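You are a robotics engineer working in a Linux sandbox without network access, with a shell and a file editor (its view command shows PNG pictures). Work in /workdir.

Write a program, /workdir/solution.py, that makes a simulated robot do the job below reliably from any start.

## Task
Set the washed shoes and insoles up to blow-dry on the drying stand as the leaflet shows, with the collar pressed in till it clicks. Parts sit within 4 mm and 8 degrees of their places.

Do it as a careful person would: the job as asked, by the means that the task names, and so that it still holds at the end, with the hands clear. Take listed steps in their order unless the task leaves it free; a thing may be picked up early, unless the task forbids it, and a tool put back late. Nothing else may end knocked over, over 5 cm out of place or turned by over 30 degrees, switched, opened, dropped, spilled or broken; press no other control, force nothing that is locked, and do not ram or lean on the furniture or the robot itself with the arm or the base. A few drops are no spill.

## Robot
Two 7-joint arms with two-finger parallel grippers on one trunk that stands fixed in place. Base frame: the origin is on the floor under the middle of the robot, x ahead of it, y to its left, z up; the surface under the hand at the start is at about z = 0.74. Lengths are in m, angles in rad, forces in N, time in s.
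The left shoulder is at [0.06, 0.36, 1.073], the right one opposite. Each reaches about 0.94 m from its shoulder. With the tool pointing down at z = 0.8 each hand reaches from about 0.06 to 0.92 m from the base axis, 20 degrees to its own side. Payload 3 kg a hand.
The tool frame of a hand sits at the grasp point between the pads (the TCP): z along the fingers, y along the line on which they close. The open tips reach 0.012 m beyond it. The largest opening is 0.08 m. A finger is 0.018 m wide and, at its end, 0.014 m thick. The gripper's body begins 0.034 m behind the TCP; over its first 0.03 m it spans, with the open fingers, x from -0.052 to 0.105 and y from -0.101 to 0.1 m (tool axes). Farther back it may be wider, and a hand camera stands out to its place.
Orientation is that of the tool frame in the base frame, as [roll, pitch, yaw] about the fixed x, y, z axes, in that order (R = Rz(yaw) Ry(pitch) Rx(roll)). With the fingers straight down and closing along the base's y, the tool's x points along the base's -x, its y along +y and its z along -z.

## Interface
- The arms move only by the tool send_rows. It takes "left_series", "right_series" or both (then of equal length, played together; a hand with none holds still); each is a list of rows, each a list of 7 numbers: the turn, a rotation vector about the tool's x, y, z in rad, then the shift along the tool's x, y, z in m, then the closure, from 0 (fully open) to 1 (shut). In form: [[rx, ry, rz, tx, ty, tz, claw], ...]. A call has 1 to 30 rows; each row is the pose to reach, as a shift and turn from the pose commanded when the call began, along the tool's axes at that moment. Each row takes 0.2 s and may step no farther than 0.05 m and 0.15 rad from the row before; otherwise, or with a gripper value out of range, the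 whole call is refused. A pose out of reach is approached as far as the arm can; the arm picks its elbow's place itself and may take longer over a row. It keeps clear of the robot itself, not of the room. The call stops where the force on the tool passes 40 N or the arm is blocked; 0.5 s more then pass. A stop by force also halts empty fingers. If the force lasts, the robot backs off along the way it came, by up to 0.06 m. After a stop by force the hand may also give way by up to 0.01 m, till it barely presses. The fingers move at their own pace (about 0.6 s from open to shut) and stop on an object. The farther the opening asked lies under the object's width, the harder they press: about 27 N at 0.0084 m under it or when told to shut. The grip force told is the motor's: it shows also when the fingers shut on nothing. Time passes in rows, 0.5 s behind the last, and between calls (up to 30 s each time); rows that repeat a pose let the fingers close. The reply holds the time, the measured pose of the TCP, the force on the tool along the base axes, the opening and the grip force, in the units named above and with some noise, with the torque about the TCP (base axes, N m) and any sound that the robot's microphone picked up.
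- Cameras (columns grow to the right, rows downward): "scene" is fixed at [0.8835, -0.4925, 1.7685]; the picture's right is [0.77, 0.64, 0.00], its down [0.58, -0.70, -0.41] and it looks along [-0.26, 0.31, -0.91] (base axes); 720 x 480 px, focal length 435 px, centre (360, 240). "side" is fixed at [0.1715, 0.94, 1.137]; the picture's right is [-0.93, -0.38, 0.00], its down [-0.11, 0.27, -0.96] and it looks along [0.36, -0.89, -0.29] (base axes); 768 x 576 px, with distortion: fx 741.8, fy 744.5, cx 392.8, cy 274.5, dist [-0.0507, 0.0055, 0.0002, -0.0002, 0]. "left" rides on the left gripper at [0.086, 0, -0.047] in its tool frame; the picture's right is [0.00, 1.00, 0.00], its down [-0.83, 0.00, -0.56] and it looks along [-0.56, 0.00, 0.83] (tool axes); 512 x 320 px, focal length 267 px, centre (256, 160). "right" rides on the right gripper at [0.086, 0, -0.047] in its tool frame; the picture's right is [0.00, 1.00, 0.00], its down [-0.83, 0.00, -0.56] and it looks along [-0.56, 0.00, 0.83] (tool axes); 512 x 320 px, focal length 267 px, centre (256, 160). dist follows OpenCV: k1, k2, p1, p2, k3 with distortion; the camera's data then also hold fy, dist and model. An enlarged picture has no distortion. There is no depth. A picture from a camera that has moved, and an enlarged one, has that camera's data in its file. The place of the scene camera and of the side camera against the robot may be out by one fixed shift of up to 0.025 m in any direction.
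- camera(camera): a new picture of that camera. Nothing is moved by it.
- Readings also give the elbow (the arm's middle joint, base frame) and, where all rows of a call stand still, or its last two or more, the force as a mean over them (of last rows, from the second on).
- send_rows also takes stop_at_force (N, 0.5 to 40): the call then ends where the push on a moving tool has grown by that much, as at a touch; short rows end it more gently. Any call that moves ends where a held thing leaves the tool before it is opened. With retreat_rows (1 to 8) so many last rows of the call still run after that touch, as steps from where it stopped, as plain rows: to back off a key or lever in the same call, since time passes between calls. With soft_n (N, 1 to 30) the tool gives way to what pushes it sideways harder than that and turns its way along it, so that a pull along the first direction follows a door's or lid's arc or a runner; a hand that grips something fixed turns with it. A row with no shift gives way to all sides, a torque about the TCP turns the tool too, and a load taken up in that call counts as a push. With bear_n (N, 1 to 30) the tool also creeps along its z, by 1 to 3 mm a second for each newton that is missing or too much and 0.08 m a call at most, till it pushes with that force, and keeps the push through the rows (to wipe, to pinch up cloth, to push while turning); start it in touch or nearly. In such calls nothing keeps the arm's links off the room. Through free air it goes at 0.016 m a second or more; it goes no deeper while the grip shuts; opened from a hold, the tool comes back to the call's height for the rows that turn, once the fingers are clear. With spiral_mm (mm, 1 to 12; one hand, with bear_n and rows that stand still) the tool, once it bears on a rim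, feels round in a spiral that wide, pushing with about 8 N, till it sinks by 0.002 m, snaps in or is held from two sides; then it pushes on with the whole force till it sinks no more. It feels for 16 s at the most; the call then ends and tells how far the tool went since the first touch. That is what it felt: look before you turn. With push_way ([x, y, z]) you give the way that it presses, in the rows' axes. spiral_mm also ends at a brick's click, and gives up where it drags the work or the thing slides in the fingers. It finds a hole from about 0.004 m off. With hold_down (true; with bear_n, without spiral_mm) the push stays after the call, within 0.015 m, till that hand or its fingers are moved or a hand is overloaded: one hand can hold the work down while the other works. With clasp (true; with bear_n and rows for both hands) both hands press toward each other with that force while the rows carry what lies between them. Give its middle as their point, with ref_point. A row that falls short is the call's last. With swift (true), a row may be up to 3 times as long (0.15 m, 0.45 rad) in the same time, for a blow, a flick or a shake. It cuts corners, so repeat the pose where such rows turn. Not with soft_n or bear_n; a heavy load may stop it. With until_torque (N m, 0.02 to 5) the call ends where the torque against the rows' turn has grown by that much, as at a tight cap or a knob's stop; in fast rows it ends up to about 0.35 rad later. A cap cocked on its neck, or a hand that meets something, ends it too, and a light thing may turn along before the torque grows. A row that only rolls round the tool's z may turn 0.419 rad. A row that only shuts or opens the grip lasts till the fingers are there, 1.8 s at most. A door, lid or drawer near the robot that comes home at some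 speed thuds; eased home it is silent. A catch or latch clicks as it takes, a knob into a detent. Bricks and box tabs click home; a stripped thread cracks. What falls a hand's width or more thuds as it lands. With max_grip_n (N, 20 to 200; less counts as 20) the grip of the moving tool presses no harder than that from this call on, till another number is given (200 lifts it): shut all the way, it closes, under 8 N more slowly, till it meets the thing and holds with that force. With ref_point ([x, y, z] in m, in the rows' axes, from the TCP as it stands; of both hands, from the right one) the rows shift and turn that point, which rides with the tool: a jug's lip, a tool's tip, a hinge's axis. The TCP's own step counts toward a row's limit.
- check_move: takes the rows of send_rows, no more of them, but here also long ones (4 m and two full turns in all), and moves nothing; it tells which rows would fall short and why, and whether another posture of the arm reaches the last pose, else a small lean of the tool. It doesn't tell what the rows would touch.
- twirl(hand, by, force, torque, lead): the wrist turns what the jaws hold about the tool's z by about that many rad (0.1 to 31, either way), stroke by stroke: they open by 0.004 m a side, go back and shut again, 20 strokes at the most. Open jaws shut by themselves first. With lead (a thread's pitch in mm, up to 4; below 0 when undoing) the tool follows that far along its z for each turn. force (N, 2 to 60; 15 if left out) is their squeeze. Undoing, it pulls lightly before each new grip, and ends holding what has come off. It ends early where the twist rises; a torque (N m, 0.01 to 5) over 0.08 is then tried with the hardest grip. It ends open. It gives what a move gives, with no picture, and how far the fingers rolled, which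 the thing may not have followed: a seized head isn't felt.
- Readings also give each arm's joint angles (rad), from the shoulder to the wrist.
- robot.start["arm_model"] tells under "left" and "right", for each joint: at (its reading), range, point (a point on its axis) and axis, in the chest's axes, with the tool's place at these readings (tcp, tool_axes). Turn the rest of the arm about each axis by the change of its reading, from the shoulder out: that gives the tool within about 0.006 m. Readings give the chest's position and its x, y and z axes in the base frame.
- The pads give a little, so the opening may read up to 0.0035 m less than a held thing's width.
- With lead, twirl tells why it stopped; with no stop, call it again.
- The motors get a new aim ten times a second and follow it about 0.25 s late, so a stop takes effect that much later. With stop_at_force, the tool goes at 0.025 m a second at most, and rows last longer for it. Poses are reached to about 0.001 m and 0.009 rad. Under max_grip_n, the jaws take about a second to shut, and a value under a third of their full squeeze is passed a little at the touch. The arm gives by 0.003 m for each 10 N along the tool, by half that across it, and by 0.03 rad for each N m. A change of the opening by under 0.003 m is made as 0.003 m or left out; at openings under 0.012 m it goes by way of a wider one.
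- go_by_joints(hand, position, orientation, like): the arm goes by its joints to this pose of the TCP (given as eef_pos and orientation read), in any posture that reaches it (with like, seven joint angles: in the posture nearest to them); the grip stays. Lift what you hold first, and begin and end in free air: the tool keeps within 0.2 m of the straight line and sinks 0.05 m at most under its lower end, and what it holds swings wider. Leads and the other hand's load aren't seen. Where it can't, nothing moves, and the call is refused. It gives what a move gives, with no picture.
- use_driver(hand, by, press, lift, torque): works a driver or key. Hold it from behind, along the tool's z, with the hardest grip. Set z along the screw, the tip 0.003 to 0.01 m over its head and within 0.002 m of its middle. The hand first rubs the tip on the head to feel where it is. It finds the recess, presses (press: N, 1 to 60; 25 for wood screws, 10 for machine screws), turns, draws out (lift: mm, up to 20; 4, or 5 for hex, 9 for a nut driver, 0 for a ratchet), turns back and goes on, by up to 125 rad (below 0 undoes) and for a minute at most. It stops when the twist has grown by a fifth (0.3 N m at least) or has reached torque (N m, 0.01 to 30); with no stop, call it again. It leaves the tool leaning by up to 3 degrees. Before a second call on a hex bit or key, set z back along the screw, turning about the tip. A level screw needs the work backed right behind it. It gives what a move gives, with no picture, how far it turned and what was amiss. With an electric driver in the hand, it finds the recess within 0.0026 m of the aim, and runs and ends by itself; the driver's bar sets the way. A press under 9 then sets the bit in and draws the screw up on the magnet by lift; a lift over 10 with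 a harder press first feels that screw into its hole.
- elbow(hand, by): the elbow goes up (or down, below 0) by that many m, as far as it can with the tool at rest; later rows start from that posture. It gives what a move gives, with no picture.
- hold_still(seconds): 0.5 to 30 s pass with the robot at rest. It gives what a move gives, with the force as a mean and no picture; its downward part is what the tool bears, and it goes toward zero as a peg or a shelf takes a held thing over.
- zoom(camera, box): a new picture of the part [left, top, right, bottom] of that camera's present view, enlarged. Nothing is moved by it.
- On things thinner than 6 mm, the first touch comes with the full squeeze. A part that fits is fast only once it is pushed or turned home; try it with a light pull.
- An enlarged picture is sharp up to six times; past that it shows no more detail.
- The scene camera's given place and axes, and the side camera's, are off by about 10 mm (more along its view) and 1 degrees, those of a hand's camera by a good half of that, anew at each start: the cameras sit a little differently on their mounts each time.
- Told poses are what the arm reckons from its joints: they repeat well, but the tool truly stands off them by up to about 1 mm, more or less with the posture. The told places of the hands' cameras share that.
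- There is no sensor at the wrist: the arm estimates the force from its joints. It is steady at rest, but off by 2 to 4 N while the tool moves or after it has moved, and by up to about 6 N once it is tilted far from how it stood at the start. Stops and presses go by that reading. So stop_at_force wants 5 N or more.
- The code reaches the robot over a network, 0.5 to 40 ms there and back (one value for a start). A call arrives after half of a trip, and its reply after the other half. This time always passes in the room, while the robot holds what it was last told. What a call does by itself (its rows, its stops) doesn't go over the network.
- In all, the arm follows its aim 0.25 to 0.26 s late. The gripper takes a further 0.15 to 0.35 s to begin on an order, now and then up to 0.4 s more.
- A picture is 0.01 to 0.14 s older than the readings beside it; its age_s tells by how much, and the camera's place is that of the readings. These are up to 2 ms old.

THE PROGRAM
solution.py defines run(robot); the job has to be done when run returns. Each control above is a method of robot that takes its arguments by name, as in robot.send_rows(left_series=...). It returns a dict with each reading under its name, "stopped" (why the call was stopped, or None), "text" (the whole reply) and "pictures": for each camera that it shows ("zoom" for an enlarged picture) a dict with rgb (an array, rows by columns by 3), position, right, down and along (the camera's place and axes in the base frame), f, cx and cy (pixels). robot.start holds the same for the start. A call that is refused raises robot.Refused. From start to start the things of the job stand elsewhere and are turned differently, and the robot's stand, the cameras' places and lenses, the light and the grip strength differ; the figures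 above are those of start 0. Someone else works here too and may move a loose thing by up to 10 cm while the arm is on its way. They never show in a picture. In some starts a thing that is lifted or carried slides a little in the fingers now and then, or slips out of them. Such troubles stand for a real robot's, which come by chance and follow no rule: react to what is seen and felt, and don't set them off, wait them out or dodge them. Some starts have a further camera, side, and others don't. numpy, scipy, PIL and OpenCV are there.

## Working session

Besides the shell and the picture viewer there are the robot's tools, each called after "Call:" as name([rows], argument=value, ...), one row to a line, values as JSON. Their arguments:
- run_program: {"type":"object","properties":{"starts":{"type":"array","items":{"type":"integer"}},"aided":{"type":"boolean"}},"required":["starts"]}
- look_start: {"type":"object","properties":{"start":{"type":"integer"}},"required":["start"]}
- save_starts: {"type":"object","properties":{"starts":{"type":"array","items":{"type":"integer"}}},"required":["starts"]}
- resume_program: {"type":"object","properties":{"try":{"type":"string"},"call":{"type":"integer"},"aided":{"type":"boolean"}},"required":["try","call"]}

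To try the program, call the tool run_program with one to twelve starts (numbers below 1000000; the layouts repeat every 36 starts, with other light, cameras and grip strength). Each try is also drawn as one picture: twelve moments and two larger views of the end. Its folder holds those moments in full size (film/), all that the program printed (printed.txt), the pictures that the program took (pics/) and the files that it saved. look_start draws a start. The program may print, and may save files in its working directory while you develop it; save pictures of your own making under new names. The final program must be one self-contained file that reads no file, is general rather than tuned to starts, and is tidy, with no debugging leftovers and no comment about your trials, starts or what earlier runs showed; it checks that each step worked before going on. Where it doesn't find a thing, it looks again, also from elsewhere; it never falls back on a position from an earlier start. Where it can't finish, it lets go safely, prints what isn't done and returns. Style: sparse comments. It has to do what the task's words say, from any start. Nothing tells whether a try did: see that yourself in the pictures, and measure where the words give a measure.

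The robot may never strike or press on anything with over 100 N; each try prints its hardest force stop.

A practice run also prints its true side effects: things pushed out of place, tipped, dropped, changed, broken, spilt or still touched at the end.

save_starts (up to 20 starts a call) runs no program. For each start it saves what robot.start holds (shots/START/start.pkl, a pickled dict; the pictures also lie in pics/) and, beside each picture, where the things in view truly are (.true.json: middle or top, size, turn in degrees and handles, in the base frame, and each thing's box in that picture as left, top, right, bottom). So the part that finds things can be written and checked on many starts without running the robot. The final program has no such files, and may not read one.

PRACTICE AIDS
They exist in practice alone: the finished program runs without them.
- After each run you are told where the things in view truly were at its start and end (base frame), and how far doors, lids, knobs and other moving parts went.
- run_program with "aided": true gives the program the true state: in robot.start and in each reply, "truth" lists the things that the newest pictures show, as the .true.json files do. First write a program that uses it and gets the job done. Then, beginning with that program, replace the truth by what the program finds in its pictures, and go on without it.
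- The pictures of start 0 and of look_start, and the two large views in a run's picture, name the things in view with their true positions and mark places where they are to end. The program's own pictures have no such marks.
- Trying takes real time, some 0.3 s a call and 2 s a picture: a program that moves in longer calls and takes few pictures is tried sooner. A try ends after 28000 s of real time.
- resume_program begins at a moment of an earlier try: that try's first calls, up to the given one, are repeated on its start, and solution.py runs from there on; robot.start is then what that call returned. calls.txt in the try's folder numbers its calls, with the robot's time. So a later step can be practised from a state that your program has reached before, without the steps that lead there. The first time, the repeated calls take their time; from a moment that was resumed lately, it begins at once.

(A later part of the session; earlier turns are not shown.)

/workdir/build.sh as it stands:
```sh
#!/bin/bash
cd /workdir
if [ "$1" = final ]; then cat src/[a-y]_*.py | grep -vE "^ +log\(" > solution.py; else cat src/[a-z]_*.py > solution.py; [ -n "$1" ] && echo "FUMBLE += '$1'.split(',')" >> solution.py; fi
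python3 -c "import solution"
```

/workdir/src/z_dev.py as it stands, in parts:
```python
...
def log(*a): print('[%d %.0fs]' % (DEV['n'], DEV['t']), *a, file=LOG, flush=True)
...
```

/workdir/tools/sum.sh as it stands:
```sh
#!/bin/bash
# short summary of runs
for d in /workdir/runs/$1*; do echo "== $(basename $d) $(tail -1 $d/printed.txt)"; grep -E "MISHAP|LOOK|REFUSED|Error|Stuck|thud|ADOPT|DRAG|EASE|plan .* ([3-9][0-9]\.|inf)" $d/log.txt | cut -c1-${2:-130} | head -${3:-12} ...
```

Call:
resume_program(try="052_start122", call=372, aided=true)

```text
start 122: the program ran to its end; ended at 1102 s after 113 calls; force stops 0; side effects: none; picture: runs/056_start122/film.png
truly, at the start (base frame, m): drying stand middle [0.563, -0.086, 0.761], turned -20.0 degrees; washed green shoe middle [0.494, 0.156, 0.774], turned 8.0 degrees; washed insole middle [0.721, 0.205, 0.782], turned -88.0 degrees; pipe joiner middle [0.61, -0.559, 0.771], turned -98.0 degrees; air spout middle [0.385, -0.525, 0.768], turned -176.0 degrees; washed green shoe middle [0.582, 0.318, 0.774], turned -44.0 degrees; washed insole middle [0.761, 0.207, 0.782], turned -88.0 degrees; pipe joiner middle [0.679, -0.451, 0.771], turned -70.0 degrees; air spout middle [0.643, -0.352, 0.768], turned -75.0 degrees; scent cartridge middle [0.428, -0.375, 0.751], turned -133.0 degrees; travel hair dryer middle [0.885, -0.452, 0.762], turned -63.0 degrees; dryer collar middle [0.554, -0.403, 0.76], turned 172.0 degrees; wooden insole holder middle [0.743, 0.206, 0.76], turned -88.0 degrees; wooden dryer holder middle [0.738, -0.34, 0.758], turned -90.0 degrees; leaflet middle [0.917, -0.082, 0.873], turned -88.0 degrees
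truly, at the end (base frame, m): drying stand middle [0.563, -0.086, 0.761], turned -20.0 degrees; washed green shoe middle [0.492, -0.106, 0.786], turned -20.0 degrees; washed insole middle [0.471, -0.163, 0.784], turned -20.0 degrees; pipe joiner middle [0.642, -0.068, 0.789], turned -31.0 degrees; air spout middle [0.575, -0.137, 0.822], turned -21.0 degrees; washed green shoe middle [0.523, -0.025, 0.786], turned -21.0 degrees; washed insole middle [0.541, 0.033, 0.784], turned -20.0 degrees; pipe joiner middle [0.612, -0.151, 0.789], turned -41.0 degrees; air spout middle [0.605, -0.054, 0.822], turned -21.0 degrees; scent cartridge middle [0.428, -0.375, 0.751], turned -133.0 degrees; travel hair dryer middle [0.885, -0.452, 0.762], turned -63.0 degrees; dryer collar middle [0.554, -0.403, 0.76], turned 172.0 degrees; wooden dryer holder middle [0.738, -0.34, 0.758], turned -90.0 degrees; leaflet middle [0.917, -0.082, 0.873], turned -88.0 degrees; wooden insole holder middle [0.742, 0.206, 0.76], turned -88.0 degrees
471.6 [(-31.0, [0.642, -0.068]), (-21.0, [0.575, -0.137]), (-41.0, [0.612, -0.151]), (-21.0, [0.605, -0.054])]
550.5 [(-31.0, [0.642, -0.068]), (-21.0, [0.575, -0.137]), (-41.0, [0.612, -0.151]), (-21.0, [0.605, -0.054])]
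629.4 [(-31.0, [0.642, -0.068]), (-21.0, [0.575, -0.137]), (-41.0, [0.612, -0.151]), (-21.0, [0.605, -0.054])]
708.3 [(-31.0, [0.642, -0.068]), (-21.0, [0.575, -0.137]), (-41.0, [0.612, -0.151]), (-21.0, [0.605, -0.054])]
787.2 [(-31.0, [0.642, -0.068]), (-21.0, [0.575, -0.137]), (-41.0, [0.612, -0.151]), (-21.0, [0.605, -0.054])]
866.1 [(-31.0, [0.642, -0.068]), (-21.0, [0.575, -0.137]), (-41.0, [0.612, -0.151]), (-21.0, [0.605, -0.054])]
945.0 [(-31.0, [0.642, -0.068]), (-21.0, [0.575, -0.137]), (-41.0, [0.612, -0.151]), (-21.0, [0.605, -0.054])]
1023.9 [(-31.0, [0.642, -0.068]), (-21.0, [0.575, -0.137]), (-41.0, [0.612, -0.151]), (-21.0, [0.605, -0.054])]
```

```bash
cd /workdir; ./build.sh; sh_() { awk -F'[][ ]' -v a=$2 -v b=$3 '$2>=a && $2<=b' runs/$1/log.txt | grep -vE "base shown|fit stand|regrip|unwind" | cut -c1-175; echo; }; sh_ 052_start115 600 660; sh_ 052_start113 255 285; sh_ 052_start114 595 625
```

```text
[604 815s]  fit shoe 3 q 0.84 [798.4  77.8  12.    0.    0.  -91.6] moved 1.8 1.2
[604 815s]  fit insole 2 q 0.77 [857.5  73.1  12.    5.5  -0.  -91.4] moved 1.6 0.7
[604 815s]  fit insole 3 q 0.86 [653.3  80.6  12.    5.7  -0.  -91.2] moved 0.1 0.3
[604 815s]  fit spout 3 q 0.83 [792.8 -13.   53.7  -0.6  -4.6 -88.3] moved 2.5 3.8
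[604 815s]  fit spout 3 q 0.80 [706.9 -11.5  54.1  -1.6  -4.5 -90.9] moved 0.9 1.3
[604 815s]  fit collar 2 q 0.91 [ 749.8 -114.1   34.    -0.    -0.    73.6] moved 0.2 0.0
[604 815s]  fit shoe 3 q 0.78 [711.7  78.1  12.    0.    0.  -91.7] moved 0.9 0.5
[604 815s] plan spout 18.4 1 Stop
[608 828s] TAKE left spout grasp [17.  0. 47. 10.  0.  0.] opening 40 tool [793.7 -26.1 101.9   9.8  -4.6 -88.3]
[613 836s]  fit spout 1 q 0.94 [792.8 -13.2  53.7  -0.2  -4.6 -88. ] moved 0.4 0.2
[615 837s]  fit spout 1 q 0.92 [793.2 -13.   53.7  -0.2  -4.6 -88. ] moved 0.4 0.0
[621 846s]   open left 0 -> gap 20.3 F [ 0.9 -0.4  1.8] q [ 0.49  1.16  0.    0.86 -0.02  0.93 -1.04]
[622 846s]  grip spout q 1.00 delta [ 1.5  0.2 -1.2 -0.8 -1.4 -0.3]
[622 846s] PUT [795.6 -13.9  56.    0.    0.  -91.4] tool [795.1 -32.3 101.9   9.2   1.4 -91.4] F [ 0.9 -0.4  1.8]
[622 846s] MISHAP the spout has turned too far in the fingers
[622 846s] plan spout 35.7 2 InHand
[622 846s] PUT [ 510. -135.    0.    0.    0. -120.] tool [ 500.7 -151.    45.9    9.2    1.4 -120.1] F [ 0.9 -0.4  1.8]
[633 866s] across spout 0.83 [-0.9  0.   1.9 -0.   2.1 -0. ] truth-est [ 0.3  0.3 -1.3] tilt 2/0
[636 870s] across spout 0.78 [-0.1  0.  -0.1 -0.  -0.1 -0. ] truth-est [0.2 0.2 0.5] tilt 0/0
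[641 877s] touch: left -0.5
[641 877s] put: left -0.5
[642 879s]   open left 32.3 -> gap 32.2 F [-0.2 -0.1  0.6] q [ 0.76  0.74  0.1   1.81 -0.24  0.45 -1.06]
[645 881s]  fit spout 2 q 0.84 [ 510.8 -135.2   -0.    -0.     0.  -119.8] moved 0.8 0.2
[660 907s]  fit shoe 3 q 0.77 [798.2  76.   12.    0.    0.  -91.9] moved 1.8 0.3
[660 907s]  fit insole 3 q 0.86 [858.1  73.2  12.    5.8  -0.  -91.1] moved 0.5 0.4
[660 907s]  fit insole 3 q 0.83 [652.8  80.5  12.    5.2  -0.  -91.4] moved 0.6 0.5
[660 907s]  fit spout 3 q 0.79 [707.5 -11.5  54.1  -0.5  -4.9 -91.2] moved 0.3 1.1
[660 907s]  fit collar 3 q 0.94 [ 749.7 -114.3   34.    -0.     0.    73.6] moved 0.5 0.0
[660 907s]  fit joiner 2 q 0.86 [794.7 -51.5  18.   -0.   -0.   58.6] moved 0.9 0.0
[660 907s]  fit shoe 3 q 0.74 [711.5  77.3  12.    0.   -0.  -91.4] moved 0.9 0.2
[660 907s] plan spout 23.8 1 Stop
[660 907s] TAKE left spout grasp [17.  0. 47. 10.  0.  0.] opening 40 tool [ 502.4 -149.9   47.    10.     0.  -119.8]

[259 314s]   rows {'stop_at_force': 6} F [-0.5  0.5 -1. ] gap 0.0034 STOP stopped in row 17 (left hand): FORCE []
[259 314s] touch: left 18.1
[261 314s] across insole 0.83 [-0.7  0.  -0.6  0.  -0.   0. ] truth-est [ 0.5 -0.2  0.9] tilt 6/6
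[262 319s]   rows {'bear_n': 9, 'soft_n': 5} F [-3.1  1.5  5.8] gap 0.0034 STOP  []
[262 319s] bear: left 1.6 off [ 0.2 -0.1 -0.   0.  -0.1  0. ]
[262 319s] put: left 1.6
[263 320s]   open left 11 -> gap 10.5 F [-1.4  2.2  1.5] q [ 0.33  0.58 -0.01  2.1  -0.07  0.37 -1.18]
[267 322s]  fit insole 2 q 0.76 [631.9 184.7  12.    0.6  -0.  -89.9] moved 1.2 0.9
[267 322s]  fit insole 2 q 0.86 [631.3 185.   12.    4.2  -0.  -89.3] moved 0.5 0.8
[267 322s] placed [-0.5  0.6  0.   4.2 -0.  -0. ] [0.8 4.2] truth-est [1.1 0.  0.8] tilt 5/4
[267 322s] plan joiner 12.1 1 Stop
[268 326s]   SHORT ['right hand out of reach, approached as far as the arm can: row 7 (row 7: the arm would meet the other arm; short by 0.012 m and 0.0 rad)']
[269 326s]   SHORT ['right hand out of reach, approached as far as the arm can: row 1 (row 1: the arm would meet the other arm; short by 0.032 m and 0.0 rad)']
[269 326s] MISHAP the right arm did not get there: out of reach
[282 345s]  fit shoe 3 q 0.77 [778.5 188.2  12.    0.   -0.  -88.3] moved 1.3 0.1
[282 345s]  fit shoe 3 q 0.76 [689.4 185.3  12.    0.   -0.  -89.3] moved 1.2 0.3
[282 345s]  fit insole 3 q 0.89 [833.  187.7  12.1  -6.5   0.1 -87.3] moved 4.2 5.8
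[282 345s]  fit insole 3 q 0.89 [632.6 184.3  12.    5.    0.  -89.3] moved 1.6 0.8

[595 756s] across dryer 0.92 [-1.3 -0.  -0.2 -0.   0.3 -0. ] truth-est [ 0.1 -1.1 -0.2] tilt 0/0
[601 764s]   rows {'stop_at_force': 7} F [-0.4  0.4 -1. ] gap 0.0515 STOP stopped in row 5 (left hand): FORCE []
[601 764s] touch: left 12.8
[602 764s] across dryer 0.91 [ 0.7 -0.  -0.1  0.  -0.4 -0. ] truth-est [0.1 0.2 1.5] tilt 0/0
[603 766s]   rows {'bear_n': 9, 'soft_n': 5} F [-1.   2.5  1.6] gap 0.0515 STOP  []
[603 766s] bear: left 2.2 off [ 0.  -0.1  0.1 -0.   0.1  0.1]
[603 766s] put: left 2.2
[604 768s]   open left 63.5 -> gap 63.5 F [ 2.  -1.2  2. ] q [ 0.69  1.25 -0.01  1.02 -1.74  1.36 -0.86]
[608 770s]  fit dryer 2 q 0.81 [786.5  -3.5  46.9  -0.2   1.3 -44.9] moved 1.4 0.5
[608 770s] placed [ 0.8 -1.   0.2 -1.5  0.2 45.5] [33.5 45.5] truth-est [ 0.5 -0.6  0.7] tilt 1/1
[608 770s] plan dryer 13.1 1 Stop
[608 770s] MISHAP no clear way for the left hand
```

Call:
run_program(starts=[121,123,124,125,126,127,128,129,130,131,144,147], aided=true)

```text
start 121: the program ran to its end; ended at 1363 s after 955 calls; force stops 2, the hardest at 40 N; side effects: none; picture: runs/057_start121/film.png
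truly, at the start (base frame, m): drying stand middle [0.621, 0.084, 0.761], turned 7.0 degrees; washed green shoe middle [0.42, 0.351, 0.774], turned -75.0 degrees; washed insole middle [0.773, 0.367, 0.782], turned -105.0 degrees; pipe joiner middle [0.539, -0.131, 0.771], turned -124.0 degrees; air spout middle [0.524, -0.359, 0.768], turned 97.0 degrees; washed green shoe middle [0.602, 0.352, 0.774], turned -114.0 degrees; washed insole middle [0.812, 0.357, 0.782], turned -105.0 degrees; pipe joiner middle [0.564, -0.454, 0.771], turned 137.0 degrees; air spout middle [0.608, -0.209, 0.768], turned -166.0 degrees; scent cartridge middle [0.388, -0.093, 0.751], turned 48.0 degrees; travel hair dryer middle [0.747, -0.347, 0.761], turned -167.0 degrees; dryer collar middle [0.386, -0.296, 0.76], turned -144.0 degrees; wooden dryer holder middle [0.738, -0.19, 0.758], turned -90.0 degrees; wooden insole holder middle [0.794, 0.362, 0.76], turned -105.0 degrees
truly, at the end (base frame, m): drying stand middle [0.621, 0.084, 0.761], turned 7.0 degrees; washed green shoe middle [0.567, 0.034, 0.786], turned 7.0 degrees; washed insole middle [0.549, 0.18, 0.784], turned 7.0 degrees; pipe joiner middle [0.682, 0.136, 0.789], turned -68.0 degrees; air spout middle [0.654, 0.044, 0.822], turned 7.0 degrees; washed green shoe middle [0.558, 0.12, 0.786], turned 6.0 degrees; washed insole middle [0.574, -0.027, 0.784], turned 7.0 degrees; pipe joiner middle [0.693, 0.048, 0.789], turned 153.0 degrees; air spout middle [0.643, 0.132, 0.822], turned 5.0 degrees; scent cartridge middle [0.751, 0.1, 0.769], turned -173.0 degrees; travel hair dryer middle [0.796, 0.105, 0.855], turned 7.0 degrees; dryer collar middle [0.752, 0.099, 0.794], turned -112.0 degrees
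All parts are in place.
sho 1.3/0/0 sho 1.5/-1/0 ins 2.0/0/5 ins 2.1/0/5 joi 0.9/0/3 joi 1.3/0/2 spo 3.6/0/4 spo 4.0/-2/4 car 1.2/0/0 col 0.7/0/0 dry 1.8/0/3
real 853 robot 1363 calls 954 q3 0.65

start 123: the program ran to its end; ended at 846 s after 605 calls; force stops 0; side effects: none; picture: runs/057_start123/film.png
truly, at the start (base frame, m): drying stand middle [0.453, 0.021, 0.761], turned 177.0 degrees; washed green shoe middle [0.401, 0.35, 0.774], turned 95.0 degrees; washed insole middle [0.733, 0.288, 0.782], turned -94.0 degrees; pipe joiner middle [0.509, -0.231, 0.771], turned 119.0 degrees; air spout middle [0.414, -0.3, 0.768], turned -97.0 degrees; washed green shoe middle [0.609, 0.306, 0.774], turned -82.0 degrees; washed insole middle [0.773, 0.285, 0.782], turned -94.0 degrees; pipe joiner middle [0.742, -0.066, 0.771], turned -152.0 degrees; air spout middle [0.61, -0.165, 0.768], turned -152.0 degrees; scent cartridge middle [0.659, -0.415, 0.751], turned 145.0 degrees; travel hair dryer middle [0.83, -0.287, 0.761], turned 125.0 degrees; dryer collar middle [0.569, -0.327, 0.76], turned 154.0 degrees; wooden dryer holder middle [0.738, -0.24, 0.758], turned -90.0 degrees; wooden insole holder middle [0.755, 0.287, 0.76], turned -94.0 degrees
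truly, at the end (base frame, m): drying stand middle [0.453, 0.021, 0.761], turned 177.0 degrees; washed green shoe middle [0.51, -0.025, 0.786], turned 178.0 degrees; washed insole middle [0.51, -0.086, 0.784], turned 177.0 degrees; pipe joiner middle [0.384, -0.02, 0.789], turned 169.0 degrees; air spout middle [0.423, -0.023, 0.822], turned 175.0 degrees; washed green shoe middle [0.515, 0.062, 0.786], turned 177.0 degrees; washed insole middle [0.519, 0.122, 0.784], turned 177.0 degrees; pipe joiner middle [0.388, 0.068, 0.789], turned -102.0 degrees; air spout middle [0.428, 0.066, 0.822], turned 177.0 degrees; scent cartridge middle [0.322, 0.026, 0.769], turned -3.0 degrees; travel hair dryer middle [0.277, 0.029, 0.855], turned 178.0 degrees; dryer collar middle [0.322, 0.027, 0.794], turned -163.0 degrees
All parts are in place.
sho 0.9/0/0 sho 1.2/1/0 ins 2.3/0/5 ins 2.5/0/5 joi 1.2/0/2 joi 1.3/0/2 spo 4.4/0/4 spo 4.0/-2/4 car 1.5/0/0 col 1.2/0/0 dry 1.5/1/2
real 610 robot 846 calls 604 q3 0.59

start 124: the program ran to its end; ended at 1082 s after 776 calls; force stops 0; side effects: none; picture: runs/057_start124/film.png
truly, at the start (base frame, m): drying stand middle [0.642, -0.113, 0.761], turned 175.0 degrees; washed green shoe middle [0.522, 0.156, 0.774], turned 39.0 degrees; washed insole middle [0.82, 0.207, 0.782], turned -88.0 degrees; pipe joiner middle [0.753, -0.321, 0.771], turned -90.0 degrees; air spout middle [0.523, -0.327, 0.768], turned 61.0 degrees; washed green shoe middle [0.697, 0.285, 0.774], turned -88.0 degrees; washed insole middle [0.86, 0.209, 0.782], turned -88.0 degrees; pipe joiner middle [0.813, -0.425, 0.771], turned -36.0 degrees; air spout middle [0.658, -0.304, 0.768], turned 24.0 degrees; scent cartridge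 middle [0.668, -0.545, 0.751], turned 75.0 degrees; travel hair dryer middle [0.859, -0.524, 0.762], turned -55.0 degrees; dryer collar middle [0.655, -0.445, 0.76], turned -35.0 degrees; wooden insole holder middle [0.841, 0.208, 0.76], turned -88.0 degrees; wooden dryer holder middle [0.838, -0.34, 0.758], turned -90.0 degrees
truly, at the end (base frame, m): drying stand middle [0.642, -0.113, 0.761], turned 175.0 degrees; washed green shoe middle [0.698, -0.161, 0.786], turned 175.0 degrees; washed insole middle [0.713, -0.015, 0.784], turned 175.0 degrees; pipe joiner middle [0.579, -0.064, 0.789], turned -84.0 degrees; air spout middle [0.619, -0.067, 0.822], turned 175.0 degrees; washed green shoe middle [0.706, -0.075, 0.786], turned 175.0 degrees; washed insole middle [0.694, -0.221, 0.784], turned 175.0 degrees; pipe joiner middle [0.572, -0.151, 0.789], turned -16.0 degrees; air spout middle [0.611, -0.154, 0.822], turned 176.0 degrees; scent cartridge middle [0.51, -0.101, 0.769], turned -5.0 degrees; travel hair dryer middle [0.466, -0.097, 0.855], turned 174.0 degrees; dryer collar middle [0.511, -0.102, 0.794], turned -65.0 degrees
All parts are in place.
sho 1.3/0/0 sho 0.8/0/0 ins 2.1/0/5 ins 1.4/0/4 joi 1.2/0/3 joi 1.2/0/3 spo 4.2/0/4 spo 3.8/1/4 car 0.9/0/0 col 0.6/0/0 dry 2.6/-1/3
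real 692 robot 1082 calls 775 q3 0.62

start 125: the program ran to its end; ended at 804 s after 624 calls; force stops 0; side effects: none; picture: runs/057_start125/film.png
truly, at the start (base frame, m): drying stand middle [0.609, 0.018, 0.761], turned -93.0 degrees; washed green shoe middle [0.336, 0.065, 0.774], turned -79.0 degrees; washed insole middle [0.753, 0.349, 0.782], turned -89.0 degrees; pipe joiner middle [0.77, -0.127, 0.771], turned -130.0 degrees; air spout middle [0.57, -0.237, 0.768], turned -100.0 degrees; washed green shoe middle [0.651, 0.311, 0.774], turned -117.0 degrees; washed insole middle [0.793, 0.35, 0.782], turned -89.0 degrees; pipe joiner middle [0.509, -0.209, 0.771], turned 28.0 degrees; air spout middle [0.397, -0.116, 0.768], turned 0.0 degrees; scent cartridge middle [0.385, -0.276, 0.751], turned -167.0 degrees; travel hair dryer middle [0.754, -0.408, 0.761], turned -160.0 degrees; dryer collar middle [0.552, -0.463, 0.76], turned 127.0 degrees; wooden dryer holder middle [0.701, -0.301, 0.758], turned -90.0 degrees; wooden insole holder middle [0.775, 0.349, 0.76], turned -89.0 degrees; leaflet middle [0.925, -0.006, 0.873], turned -91.0 degrees
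truly, at the end (base frame, m): drying stand middle [0.609, 0.018, 0.761], turned -93.0 degrees; washed green shoe middle [0.656, 0.075, 0.786], turned -93.0 degrees; washed insole middle [0.509, 0.085, 0.784], turned -93.0 degrees; pipe joiner middle [0.561, -0.046, 0.789], turned -105.0 degrees; air spout middle [0.652, -0.013, 0.822], turned -95.0 degrees; washed green shoe middle [0.57, 0.08, 0.786], turned -93.0 degrees; washed insole middle [0.716, 0.073, 0.784], turned -93.0 degrees; pipe joiner middle [0.649, -0.052, 0.789], turned 40.0 degrees; air spout middle [0.565, -0.007, 0.822], turned -95.0 degrees; scent cartridge middle [0.601, -0.113, 0.769], turned -93.0 degrees; travel hair dryer middle [0.599, -0.158, 0.855], turned -93.0 degrees; dryer collar middle [0.601, -0.113, 0.794], turned 166.0 degrees; wooden dryer holder middle [0.701, -0.301, 0.758], turned -90.0 degrees
All parts are in place.
sho 1.8/0/0 sho 0.5/0/0 ins 1.3/0/3 ins 1.7/0/5 joi 1.0/0/3 joi 0.4/0/2 spo 4.1/-2/4 spo 3.2/-2/4 car 0.5/0/0 col 0.5/0/0 dry 2.2/0/2
real 543 robot 804 calls 623 q3 0.77

start 126: the program ran to its end; ended at 861 s after 659 calls; force stops 0; side effects: none; picture: runs/057_start126/film.png
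truly, at the start (base frame, m): drying stand middle [0.596, -0.043, 0.761], turned -91.0 degrees; washed green shoe middle [0.461, 0.257, 0.774], turned -72.0 degrees; washed insole middle [0.716, 0.265, 0.782], turned -90.0 degrees; pipe joiner middle [0.73, -0.448, 0.771], turned 3.0 degrees; air spout middle [0.543, -0.396, 0.768], turned 174.0 degrees; washed green shoe middle [0.604, 0.24, 0.774], turned -85.0 degrees; washed insole middle [0.756, 0.265, 0.782], turned -90.0 degrees; pipe joiner middle [0.42, 0.036, 0.771], turned -117.0 degrees; air spout middle [0.681, -0.535, 0.768], turned 155.0 degrees; scent cartridge middle [0.342, -0.158, 0.751], turned 88.0 degrees; travel hair dryer middle [0.907, -0.336, 0.761], turned 47.0 degrees; dryer collar middle [0.416, -0.42, 0.76], turned 88.0 degrees; wooden insole holder middle [0.738, 0.265, 0.76], turned -90.0 degrees; wooden dryer holder middle [0.755, -0.342, 0.758], turned -71.0 degrees; leaflet middle [0.91, 0.004, 0.873], turned -94.0 degrees
truly, at the end (base frame, m): drying stand middle [0.596, -0.043, 0.761], turned -91.0 degrees; washed green shoe middle [0.641, 0.016, 0.786], turned -91.0 degrees; washed insole middle [0.494, 0.019, 0.784], turned -91.0 degrees; pipe joiner middle [0.638, -0.111, 0.789], turned 32.0 degrees; air spout middle [0.639, -0.071, 0.822], turned -91.0 degrees; washed green shoe middle [0.554, 0.017, 0.786], turned -91.0 degrees; washed insole middle [0.701, 0.016, 0.784], turned -91.0 degrees; pipe joiner middle [0.55, -0.109, 0.789], turned -147.0 degrees; air spout middle [0.551, -0.069, 0.822], turned -92.0 degrees; scent cartridge middle [0.593, -0.175, 0.769], turned 89.0 degrees; travel hair dryer middle [0.592, -0.219, 0.855], turned -90.0 degrees; dryer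 collar middle [0.593, -0.175, 0.794], turned 128.0 degrees
All parts are in place.
sho 1.3/0/0 sho 0.6/0/0 ins 1.8/0/3 ins 1.8/0/5 joi 0.5/0/3 joi 0.8/0/3 spo 3.9/-1/4 spo 4.1/0/4 car 0.8/0/0 col 0.8/0/0 dry 2.1/1/2
real 570 robot 861 calls 658 q3 0.62

start 127: the program ran to its end; ended at 1209 s after 852 calls; force stops 2, the hardest at 40 N; side effects: none; picture: runs/057_start127/film.png
truly, at the start (base frame, m): drying stand middle [0.647, -0.052, 0.761], turned -17.0 degrees; washed green shoe middle [0.517, 0.231, 0.774], turned 86.0 degrees; washed insole middle [0.898, 0.276, 0.782], turned -104.0 degrees; pipe joiner middle [0.836, -0.41, 0.771], turned -75.0 degrees; air spout middle [0.485, -0.288, 0.768], turned 146.0 degrees; washed green shoe middle [0.667, 0.304, 0.774], turned -51.0 degrees; washed insole middle [0.937, 0.266, 0.782], turned -104.0 degrees; pipe joiner middle [0.641, -0.545, 0.771], turned 81.0 degrees; air spout middle [0.529, -0.422, 0.768], turned 40.0 degrees; scent cartridge middle [0.621, -0.434, 0.751], turned -83.0 degrees; travel hair dryer middle [0.685, -0.313, 0.762], turned 122.0 degrees; dryer collar middle [0.703, -0.445, 0.76], turned -104.0 degrees; wooden dryer holder middle [0.838, -0.29, 0.758], turned -90.0 degrees
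truly, at the end (base frame, m): drying stand middle [0.647, -0.052, 0.761], turned -17.0 degrees; washed green shoe middle [0.604, 0.008, 0.786], turned -17.0 degrees; washed insole middle [0.62, 0.065, 0.784], turned -17.0 degrees; pipe joiner middle [0.698, -0.115, 0.789], turned 61.0 degrees; air spout middle [0.661, -0.102, 0.822], turned -18.0 degrees; washed green shoe middle [0.577, -0.076, 0.786], turned -17.0 degrees; washed insole middle [0.559, -0.134, 0.784], turned -17.0 degrees; pipe joiner middle [0.725, -0.031, 0.789], turned 152.0 degrees; air spout middle [0.687, -0.019, 0.822], turned -17.0 degrees; scent cartridge middle [0.773, -0.091, 0.769], turned 162.0 degrees; travel hair dryer middle [0.816, -0.106, 0.855], turned -17.0 degrees; dryer collar middle [0.773, -0.092, 0.794], turned -102.0 degrees
All parts are in place.
sho 0.6/0/0 sho 0.6/0/0 ins 2.8/0/5 ins 1.2/0/5 joi 1.4/0/3 joi 1.0/0/3 spo 3.4/-1/4 spo 3.6/0/4 car 0.4/-1/0 col 0.8/0/0 dry 3.1/0/2
real 707 robot 1209 calls 851 q3 0.78

start 128: the program ran to its end; ended at 886 s after 715 calls; force stops 0; side effects: none; picture: runs/057_start128/film.png
truly, at the start (base frame, m): drying stand middle [0.66, 0.073, 0.761], turned -87.0 degrees; washed green shoe middle [0.426, 0.48, 0.774], turned 4.0 degrees; washed insole middle [0.786, 0.38, 0.782], turned -100.0 degrees; pipe joiner middle [0.447, 0.014, 0.771], turned -19.0 degrees; air spout middle [0.531, -0.283, 0.768], turned -101.0 degrees; washed green shoe middle [0.612, 0.411, 0.774], turned -85.0 degrees; washed insole middle [0.825, 0.374, 0.782], turned -100.0 degrees; pipe joiner middle [0.413, -0.102, 0.771], turned -149.0 degrees; air spout middle [0.593, -0.184, 0.768], turned -100.0 degrees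; scent cartridge middle [0.481, -0.108, 0.751], turned -2.0 degrees; travel hair dryer middle [0.722, -0.22, 0.817], turned -91.0 degrees; dryer collar middle [0.637, -0.435, 0.76], turned -70.0 degrees; wooden dryer holder middle [0.723, -0.175, 0.758], turned -91.0 degrees; leaflet middle [0.91, -0.036, 0.873], turned -89.0 degrees; wooden insole holder middle [0.807, 0.377, 0.76], turned -100.0 degrees
truly, at the end (base frame, m): drying stand middle [0.66, 0.073, 0.761], turned -87.0 degrees; washed green shoe middle [0.701, 0.134, 0.786], turned -87.0 degrees; washed insole middle [0.553, 0.128, 0.784], turned -87.0 degrees; pipe joiner middle [0.707, 0.008, 0.789], turned -8.0 degrees; air spout middle [0.705, 0.048, 0.822], turned -88.0 degrees; washed green shoe middle [0.613, 0.129, 0.786], turned -87.0 degrees; washed insole middle [0.757, 0.138, 0.784], turned -87.0 degrees; pipe joiner middle [0.62, 0.004, 0.789], turned -143.0 degrees; air spout middle [0.618, 0.043, 0.822], turned -88.0 degrees; scent cartridge middle [0.667, -0.058, 0.769], turned 93.0 degrees; travel hair dryer middle [0.668, -0.104, 0.855], turned -88.0 degrees; dryer collar middle [0.667, -0.059, 0.794], turned -28.0 degrees
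All parts are in place.
sho 1.1/0/0 sho 0.8/0/0 ins 1.6/0/3 ins 2.1/0/3 joi 1.6/0/3 joi 0.9/0/3 spo 3.9/-1/4 spo 4.3/-1/4 car 1.2/0/0 col 0.5/0/0 dry 2.6/-1/3
real 603 robot 886 calls 714 q3 0.61

start 129: the program ran to its end; ended at 755 s after 600 calls; force stops 0; side effects: none; picture: runs/057_start129/film.png
truly, at the start (base frame, m): drying stand middle [0.618, 0.058, 0.761], turned -93.0 degrees; washed green shoe middle [0.371, 0.267, 0.774], turned -152.0 degrees; washed insole middle [0.724, 0.357, 0.782], turned -87.0 degrees; pipe joiner middle [0.413, -0.21, 0.771], turned 35.0 degrees; air spout middle [0.556, -0.29, 0.768], turned 4.0 degrees; washed green shoe middle [0.601, 0.368, 0.774], turned -58.0 degrees; washed insole middle [0.764, 0.359, 0.782], turned -87.0 degrees; pipe joiner middle [0.313, -0.193, 0.771], turned 46.0 degrees; air spout middle [0.517, -0.199, 0.768], turned -98.0 degrees; scent cartridge middle [0.39, 0.025, 0.751], turned 5.0 degrees; travel hair dryer middle [0.719, -0.39, 0.761], turned -67.0 degrees; dryer collar middle [0.48, -0.414, 0.76], turned -128.0 degrees; wooden dryer holder middle [0.738, -0.19, 0.758], turned -90.0 degrees; wooden insole holder middle [0.745, 0.358, 0.76], turned -87.0 degrees; leaflet middle [0.904, 0.049, 0.873], turned -89.0 degrees
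truly, at the end (base frame, m): drying stand middle [0.618, 0.059, 0.761], turned -93.0 degrees; washed green shoe middle [0.577, 0.12, 0.786], turned -93.0 degrees; washed insole middle [0.518, 0.121, 0.784], turned -93.0 degrees; pipe joiner middle [0.658, -0.011, 0.789], turned 32.0 degrees; air spout middle [0.572, 0.033, 0.822], turned -92.0 degrees; washed green shoe middle [0.665, 0.115, 0.786], turned -93.0 degrees; washed insole middle [0.725, 0.115, 0.784], turned -93.0 degrees; pipe joiner middle [0.57, -0.006, 0.789], turned 98.0 degrees; air spout middle [0.661, 0.029, 0.822], turned -94.0 degrees; scent cartridge middle [0.61, -0.074, 0.769], turned 87.0 degrees; travel hair dryer middle [0.609, -0.118, 0.855], turned -93.0 degrees; dryer collar middle [0.611, -0.073, 0.794], turned -99.0 degrees
All parts are in place.
sho 0.7/0/0 sho 1.2/0/0 ins 3.2/0/3 ins 2.4/0/5 joi 1.2/0/3 joi 0.5/0/2 spo 3.6/1/4 spo 3.9/-1/4 car 1.5/0/0 col 0.3/0/0 dry 2.5/0/2
real 488 robot 755 calls 599 q3 0.77

start 130: the program ran to its end; ended at 712 s after 548 calls; force stops 0; side effects: none; picture: runs/057_start130/film.png
truly, at the start (base frame, m): drying stand middle [0.627, 0.02, 0.761], turned -90.0 degrees; washed green shoe middle [0.417, 0.279, 0.774], turned -109.0 degrees; washed insole middle [0.739, 0.336, 0.782], turned -95.0 degrees; pipe joiner middle [0.478, -0.269, 0.772], turned -118.0 degrees; air spout middle [0.779, -0.092, 0.768], turned -82.0 degrees; washed green shoe middle [0.639, 0.34, 0.774], turned -105.0 degrees; washed insole middle [0.779, 0.332, 0.782], turned -95.0 degrees; pipe joiner middle [0.582, -0.386, 0.771], turned 61.0 degrees; air spout middle [0.411, -0.096, 0.768], turned -78.0 degrees; scent cartridge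 middle [0.428, -0.193, 0.751], turned 80.0 degrees; travel hair dryer middle [0.462, -0.33, 0.761], turned -23.0 degrees; dryer collar middle [0.835, -0.271, 0.76], turned 100.0 degrees; wooden insole holder middle [0.76, 0.334, 0.76], turned -95.0 degrees; wooden dryer holder middle [0.738, -0.24, 0.758], turned -90.0 degrees; leaflet middle [0.922, 0.011, 0.873], turned -90.0 degrees
truly, at the end (base frame, m): drying stand middle [0.627, 0.02, 0.761], turned -90.0 degrees; washed green shoe middle [0.672, 0.08, 0.786], turned -90.0 degrees; washed insole middle [0.523, 0.079, 0.784], turned -90.0 degrees; pipe joiner middle [0.583, -0.047, 0.789], turned -34.0 degrees; air spout middle [0.584, -0.007, 0.822], turned -91.0 degrees; washed green shoe middle [0.585, 0.079, 0.786], turned -90.0 degrees; washed insole middle [0.731, 0.081, 0.784], turned -90.0 degrees; pipe joiner middle [0.672, -0.047, 0.789], turned 88.0 degrees; air spout middle [0.672, -0.008, 0.822], turned -91.0 degrees; scent cartridge middle [0.628, -0.112, 0.769], turned 90.0 degrees; travel hair dryer middle [0.627, -0.156, 0.855], turned -90.0 degrees; dryer collar middle [0.627, -0.112, 0.794], turned 142.0 degrees
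All parts are in place.
sho 2.4/0/0 sho 1.3/0/0 ins 2.2/0/5 ins 2.0/0/5 joi 0.8/0/3 joi 1.1/0/2 spo 4.2/-1/4 spo 3.4/-1/4 car 0.9/0/0 col 0.4/0/0 dry 1.9/0/2
real 478 robot 712 calls 547 q3 1.05

start 131: the program ran to its end; ended at 1118 s after 915 calls; force stops 0; side effects: none; picture: runs/057_start131/film.png
truly, at the start (base frame, m): drying stand middle [0.62, 0.124, 0.761], turned -89.0 degrees; washed green shoe middle [0.326, 0.188, 0.774], turned -111.0 degrees; washed insole middle [0.708, 0.431, 0.782], turned -100.0 degrees; pipe joiner middle [0.787, 0.072, 0.771], turned 145.0 degrees; air spout middle [0.539, -0.355, 0.768], turned 179.0 degrees; washed green shoe middle [0.552, 0.443, 0.774], turned -77.0 degrees; washed insole middle [0.748, 0.424, 0.782], turned -100.0 degrees; pipe joiner middle [0.437, 0.106, 0.771], turned -168.0 degrees; air spout middle [0.485, -0.262, 0.768], turned -128.0 degrees; scent cartridge middle [0.523, -0.124, 0.751], turned -5.0 degrees; travel hair dryer middle [0.803, -0.261, 0.761], turned -100.0 degrees; dryer collar middle [0.652, -0.271, 0.76], turned -70.0 degrees; wooden dryer holder middle [0.734, -0.13, 0.758], turned -85.0 degrees; wooden insole holder middle [0.73, 0.428, 0.76], turned -100.0 degrees
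truly, at the end (base frame, m): drying stand middle [0.62, 0.124, 0.761], turned -89.0 degrees; washed green shoe middle [0.576, 0.183, 0.786], turned -89.0 degrees; washed insole middle [0.516, 0.182, 0.784], turned -89.0 degrees; pipe joiner middle [0.578, 0.056, 0.789], turned 102.0 degrees; air spout middle [0.577, 0.096, 0.822], turned -89.0 degrees; washed green shoe middle [0.663, 0.184, 0.786], turned -89.0 degrees; washed insole middle [0.723, 0.187, 0.784], turned -89.0 degrees; pipe joiner middle [0.666, 0.058, 0.789], turned -168.0 degrees; air spout middle [0.665, 0.097, 0.822], turned -89.0 degrees; scent cartridge middle [0.623, -0.009, 0.769], turned 91.0 degrees; travel hair dryer middle [0.624, -0.053, 0.855], turned -88.0 degrees; dryer collar middle [0.623, -0.008, 0.794], turned -50.0 degrees
All parts are in place.
sho 1.0/0/0 sho 0.5/0/0 ins 1.2/0/3 ins 1.9/0/5 joi 1.2/0/3 joi 1.6/0/3 spo 4.3/0/4 spo 3.9/0/4 car 0.9/0/0 col 0.5/0/0 dry 2.4/1/2
real 684 robot 1118 calls 914 q3 0.94

start 144: the program ran to its end; ended at 758 s after 545 calls; force stops 0; side effects: none; picture: runs/057_start144/film.png
truly, at the start (base frame, m): drying stand middle [0.454, 0.006, 0.761], turned 167.0 degrees; washed green shoe middle [0.485, 0.389, 0.774], turned 102.0 degrees; washed insole middle [0.673, 0.359, 0.782], turned -83.0 degrees; pipe joiner middle [0.561, -0.199, 0.771], turned 19.0 degrees; air spout middle [0.573, -0.433, 0.768], turned -80.0 degrees; washed green shoe middle [0.514, 0.221, 0.774], turned 5.0 degrees; washed insole middle [0.712, 0.363, 0.782], turned -83.0 degrees; pipe joiner middle [0.362, -0.224, 0.771], turned -17.0 degrees; air spout middle [0.717, -0.106, 0.768], turned -76.0 degrees; scent cartridge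 middle [0.513, -0.264, 0.751], turned -13.0 degrees; travel hair dryer middle [0.813, -0.38, 0.761], turned 40.0 degrees; dryer collar middle [0.733, -0.447, 0.76], turned 90.0 degrees; wooden insole holder middle [0.694, 0.361, 0.76], turned -83.0 degrees; wooden dryer holder middle [0.738, -0.24, 0.758], turned -90.0 degrees; leaflet middle [0.894, 0.036, 0.873], turned -88.0 degrees
truly, at the end (base frame, m): drying stand middle [0.454, 0.007, 0.761], turned 167.0 degrees; washed green shoe middle [0.503, -0.049, 0.786], turned 167.0 degrees; washed insole middle [0.491, -0.108, 0.784], turned 167.0 degrees; pipe joiner middle [0.398, 0.065, 0.789], turned 59.0 degrees; air spout middle [0.417, -0.029, 0.822], turned 168.0 degrees; washed green shoe middle [0.522, 0.036, 0.786], turned 167.0 degrees; washed insole middle [0.535, 0.094, 0.784], turned 168.0 degrees; pipe joiner middle [0.379, -0.021, 0.789], turned 15.0 degrees; air spout middle [0.437, 0.057, 0.822], turned 169.0 degrees; scent cartridge middle [0.326, 0.035, 0.769], turned 167.0 degrees; travel hair dryer middle [0.282, 0.046, 0.855], turned 167.0 degrees; dryer collar middle [0.326, 0.036, 0.794], turned 129.0 degrees
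All parts are in place.
sho 0.7/0/0 sho 0.7/0/0 ins 1.4/1/3 ins 1.7/0/5 joi 0.5/0/2 joi 0.8/0/2 spo 3.7/2/4 spo 3.3/1/4 car 1.0/0/0 col 0.5/0/0 dry 2.3/0/2
real 531 robot 758 calls 544 q3 0.72

start 147: the program ran to its end; ended at 746 s after 609 calls; force stops 0; side effects: none; picture: runs/057_start147/film.png
truly, at the start (base frame, m): drying stand middle [0.628, 0.055, 0.761], turned -89.0 degrees; washed green shoe middle [0.454, 0.346, 0.774], turned -42.0 degrees; washed insole middle [0.716, 0.365, 0.782], turned -90.0 degrees; pipe joiner middle [0.576, -0.216, 0.771], turned -150.0 degrees; air spout middle [0.387, -0.192, 0.768], turned 3.0 degrees; washed green shoe middle [0.624, 0.352, 0.774], turned -85.0 degrees; washed insole middle [0.756, 0.365, 0.782], turned -90.0 degrees; pipe joiner middle [0.499, -0.254, 0.771], turned 63.0 degrees; air spout middle [0.664, -0.268, 0.768], turned 93.0 degrees; scent cartridge middle [0.364, -0.265, 0.751], turned -36.0 degrees; travel hair dryer middle [0.762, -0.275, 0.817], turned -116.0 degrees; dryer collar middle [0.427, 0.084, 0.76], turned 47.0 degrees; wooden dryer holder middle [0.782, -0.235, 0.758], turned -116.0 degrees; wooden insole holder middle [0.738, 0.365, 0.76], turned -90.0 degrees
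truly, at the end (base frame, m): drying stand middle [0.628, 0.055, 0.761], turned -89.0 degrees; washed green shoe middle [0.671, 0.115, 0.786], turned -89.0 degrees; washed insole middle [0.523, 0.113, 0.784], turned -89.0 degrees; pipe joiner middle [0.586, -0.013, 0.789], turned -143.0 degrees; air spout middle [0.674, 0.028, 0.822], turned -91.0 degrees; washed green shoe middle [0.583, 0.114, 0.786], turned -90.0 degrees; washed insole middle [0.731, 0.118, 0.784], turned -89.0 degrees; pipe joiner middle [0.674, -0.011, 0.789], turned 80.0 degrees; air spout middle [0.587, 0.026, 0.822], turned -91.0 degrees; scent cartridge middle [0.63, -0.078, 0.769], turned -89.0 degrees; travel hair dryer middle [0.632, -0.122, 0.855], turned -89.0 degrees; dryer collar middle [0.631, -0.077, 0.794], turned 83.0 degrees
All parts are in place.
sho 1.0/-1/0 sho 0.9/0/0 ins 1.2/0/5 ins 2.4/0/5 joi 1.4/0/2 joi 1.4/0/3 spo 4.5/-2/4 spo 4.0/-2/4 car 1.1/0/0 col 0.4/0/0 dry 2.5/0/2
real 507 robot 746 calls 608 q3 0.50
```

```bash
cd /workdir; tools/sum.sh 057 110 14 | grep -vE "ADOPT|plan "; cat > tools/show.sh <<'EOF'
#!/bin/bash
awk -F'[][ ]' -v a=$2 -v b=$3 '$2>=a && $2<=b' /workdir/runs/$1/log.txt | grep -vE "base shown|fit stand|regrip${5:-|unwind}" | cut -c1-${4:-175}; echo
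EOF
chmod +x tools/show.sh; grep -nE "STOP.*(40|passed|blocked)" runs/057_start121/log.txt runs/057_start127/log.txt | cut -c1-330
```

```text
== 057_start121 real 853 robot 1363 calls 954 q3 0.65
[105 139s] MISHAP the shoe is not where it was
[232 308s] MISHAP the insole slipped out of the fingers
[278 378s] MISHAP the insole is not well between the fingers
[324 447s] MISHAP the insole is not well between the fingers
[377 528s] MISHAP the insole is not well between the fingers
[406 572s] DRAG left [704. 358.   4.] [-43. -12.   0.] [704.4 358.1  21.9   0.    0.  -30. ]
[411 590s] MISHAP there is no way to bring the insole to its place
[456 660s] MISHAP the insole is not well between the fingers
== 057_start123 real 610 robot 846 calls 604 q3 0.59
[78 119s] MISHAP the shoe slipped out of the fingers
== 057_start124 real 692 robot 1082 calls 775 q3 0.62
[135 214s] MISHAP the shoe is not where it was
[276 413s] MISHAP the insole has turned too far in the fingers
== 057_start125 real 543 robot 804 calls 623 q3 0.77
== 057_start126 real 570 robot 861 calls 658 q3 0.62
== 057_start127 real 707 robot 1209 calls 851 q3 0.78
[60 102s] MISHAP the shoe is not where it was
[178 254s] EASE 11.63014969399168 [-25.89   6.55  -0.  ]
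[304 415s] MISHAP the joiner slipped out of the fingers
[338 468s] DRAG right [ 872. -352.   29.] [-23. -39.   0.] [ 868.  -355.    46.3   25.     0.   -60. ]
[344 484s] MISHAP there is no way to bring the joiner to its place
[378 533s] DRAG right [ 881. -357.   29.] [-32. -32.   0.] [ 876.1 -356.9   46.   -25.     0.    90. ]
[383 548s] MISHAP there is no way to bring the joiner to its place
[419 600s] DRAG right [ 887. -367.   29.] [-39. -23.   0.] [ 882.2 -364.9   46.     0.    25.   150. ]
[424 614s] MISHAP there is no way to bring the joiner to its place
== 057_start128 real 603 robot 886 calls 714 q3 0.61
== 057_start129 real 488 robot 755 calls 599 q3 0.77
== 057_start130 real 478 robot 712 calls 547 q3 1.05
== 057_start131 real 684 robot 1118 calls 914 q3 0.94
[152 186s] MISHAP the shoe is not where it was
== 057_start144 real 531 robot 758 calls 544 q3 0.72
== 057_start147 real 507 robot 746 calls 608 q3 0.50
runs/057_start121/log.txt:133:[277 376s]   rows {} F [-1.  -2.5  2.1] gap 0.0 STOP stopped in row 2 (left hand): the force on the tool passed its limit at 40 N (the readings are from after the stop); the commanded pose is now the measured one []
runs/057_start121/log.txt:239:[503 733s]   rows {} F [-1.1 -1.4  0.9] gap 0.0 STOP stopped in row 1 (left hand): the force on the tool passed its limit at 40 N (the readings are from after the stop); the commanded pose is now the measured one []
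runs/057_start127/log.txt:190:[343 483s]   rows {'bear_n': 6} F [-0.3 -0.1 -0.3] gap 0.0 STOP stopped in row 6 (right hand): the force on the tool passed its limit at 40 N (the readings are from after the stop); the commanded pose is now the measured one []
runs/057_start127/log.txt:244:[423 612s]   rows {'bear_n': 6} F [-0.5  0.5  1.1] gap 0.0 STOP stopped in row 6 (right hand): the force on the tool passed its limit at 40 N (the readings are from after the stop); the commanded pose is now the measured one []
```

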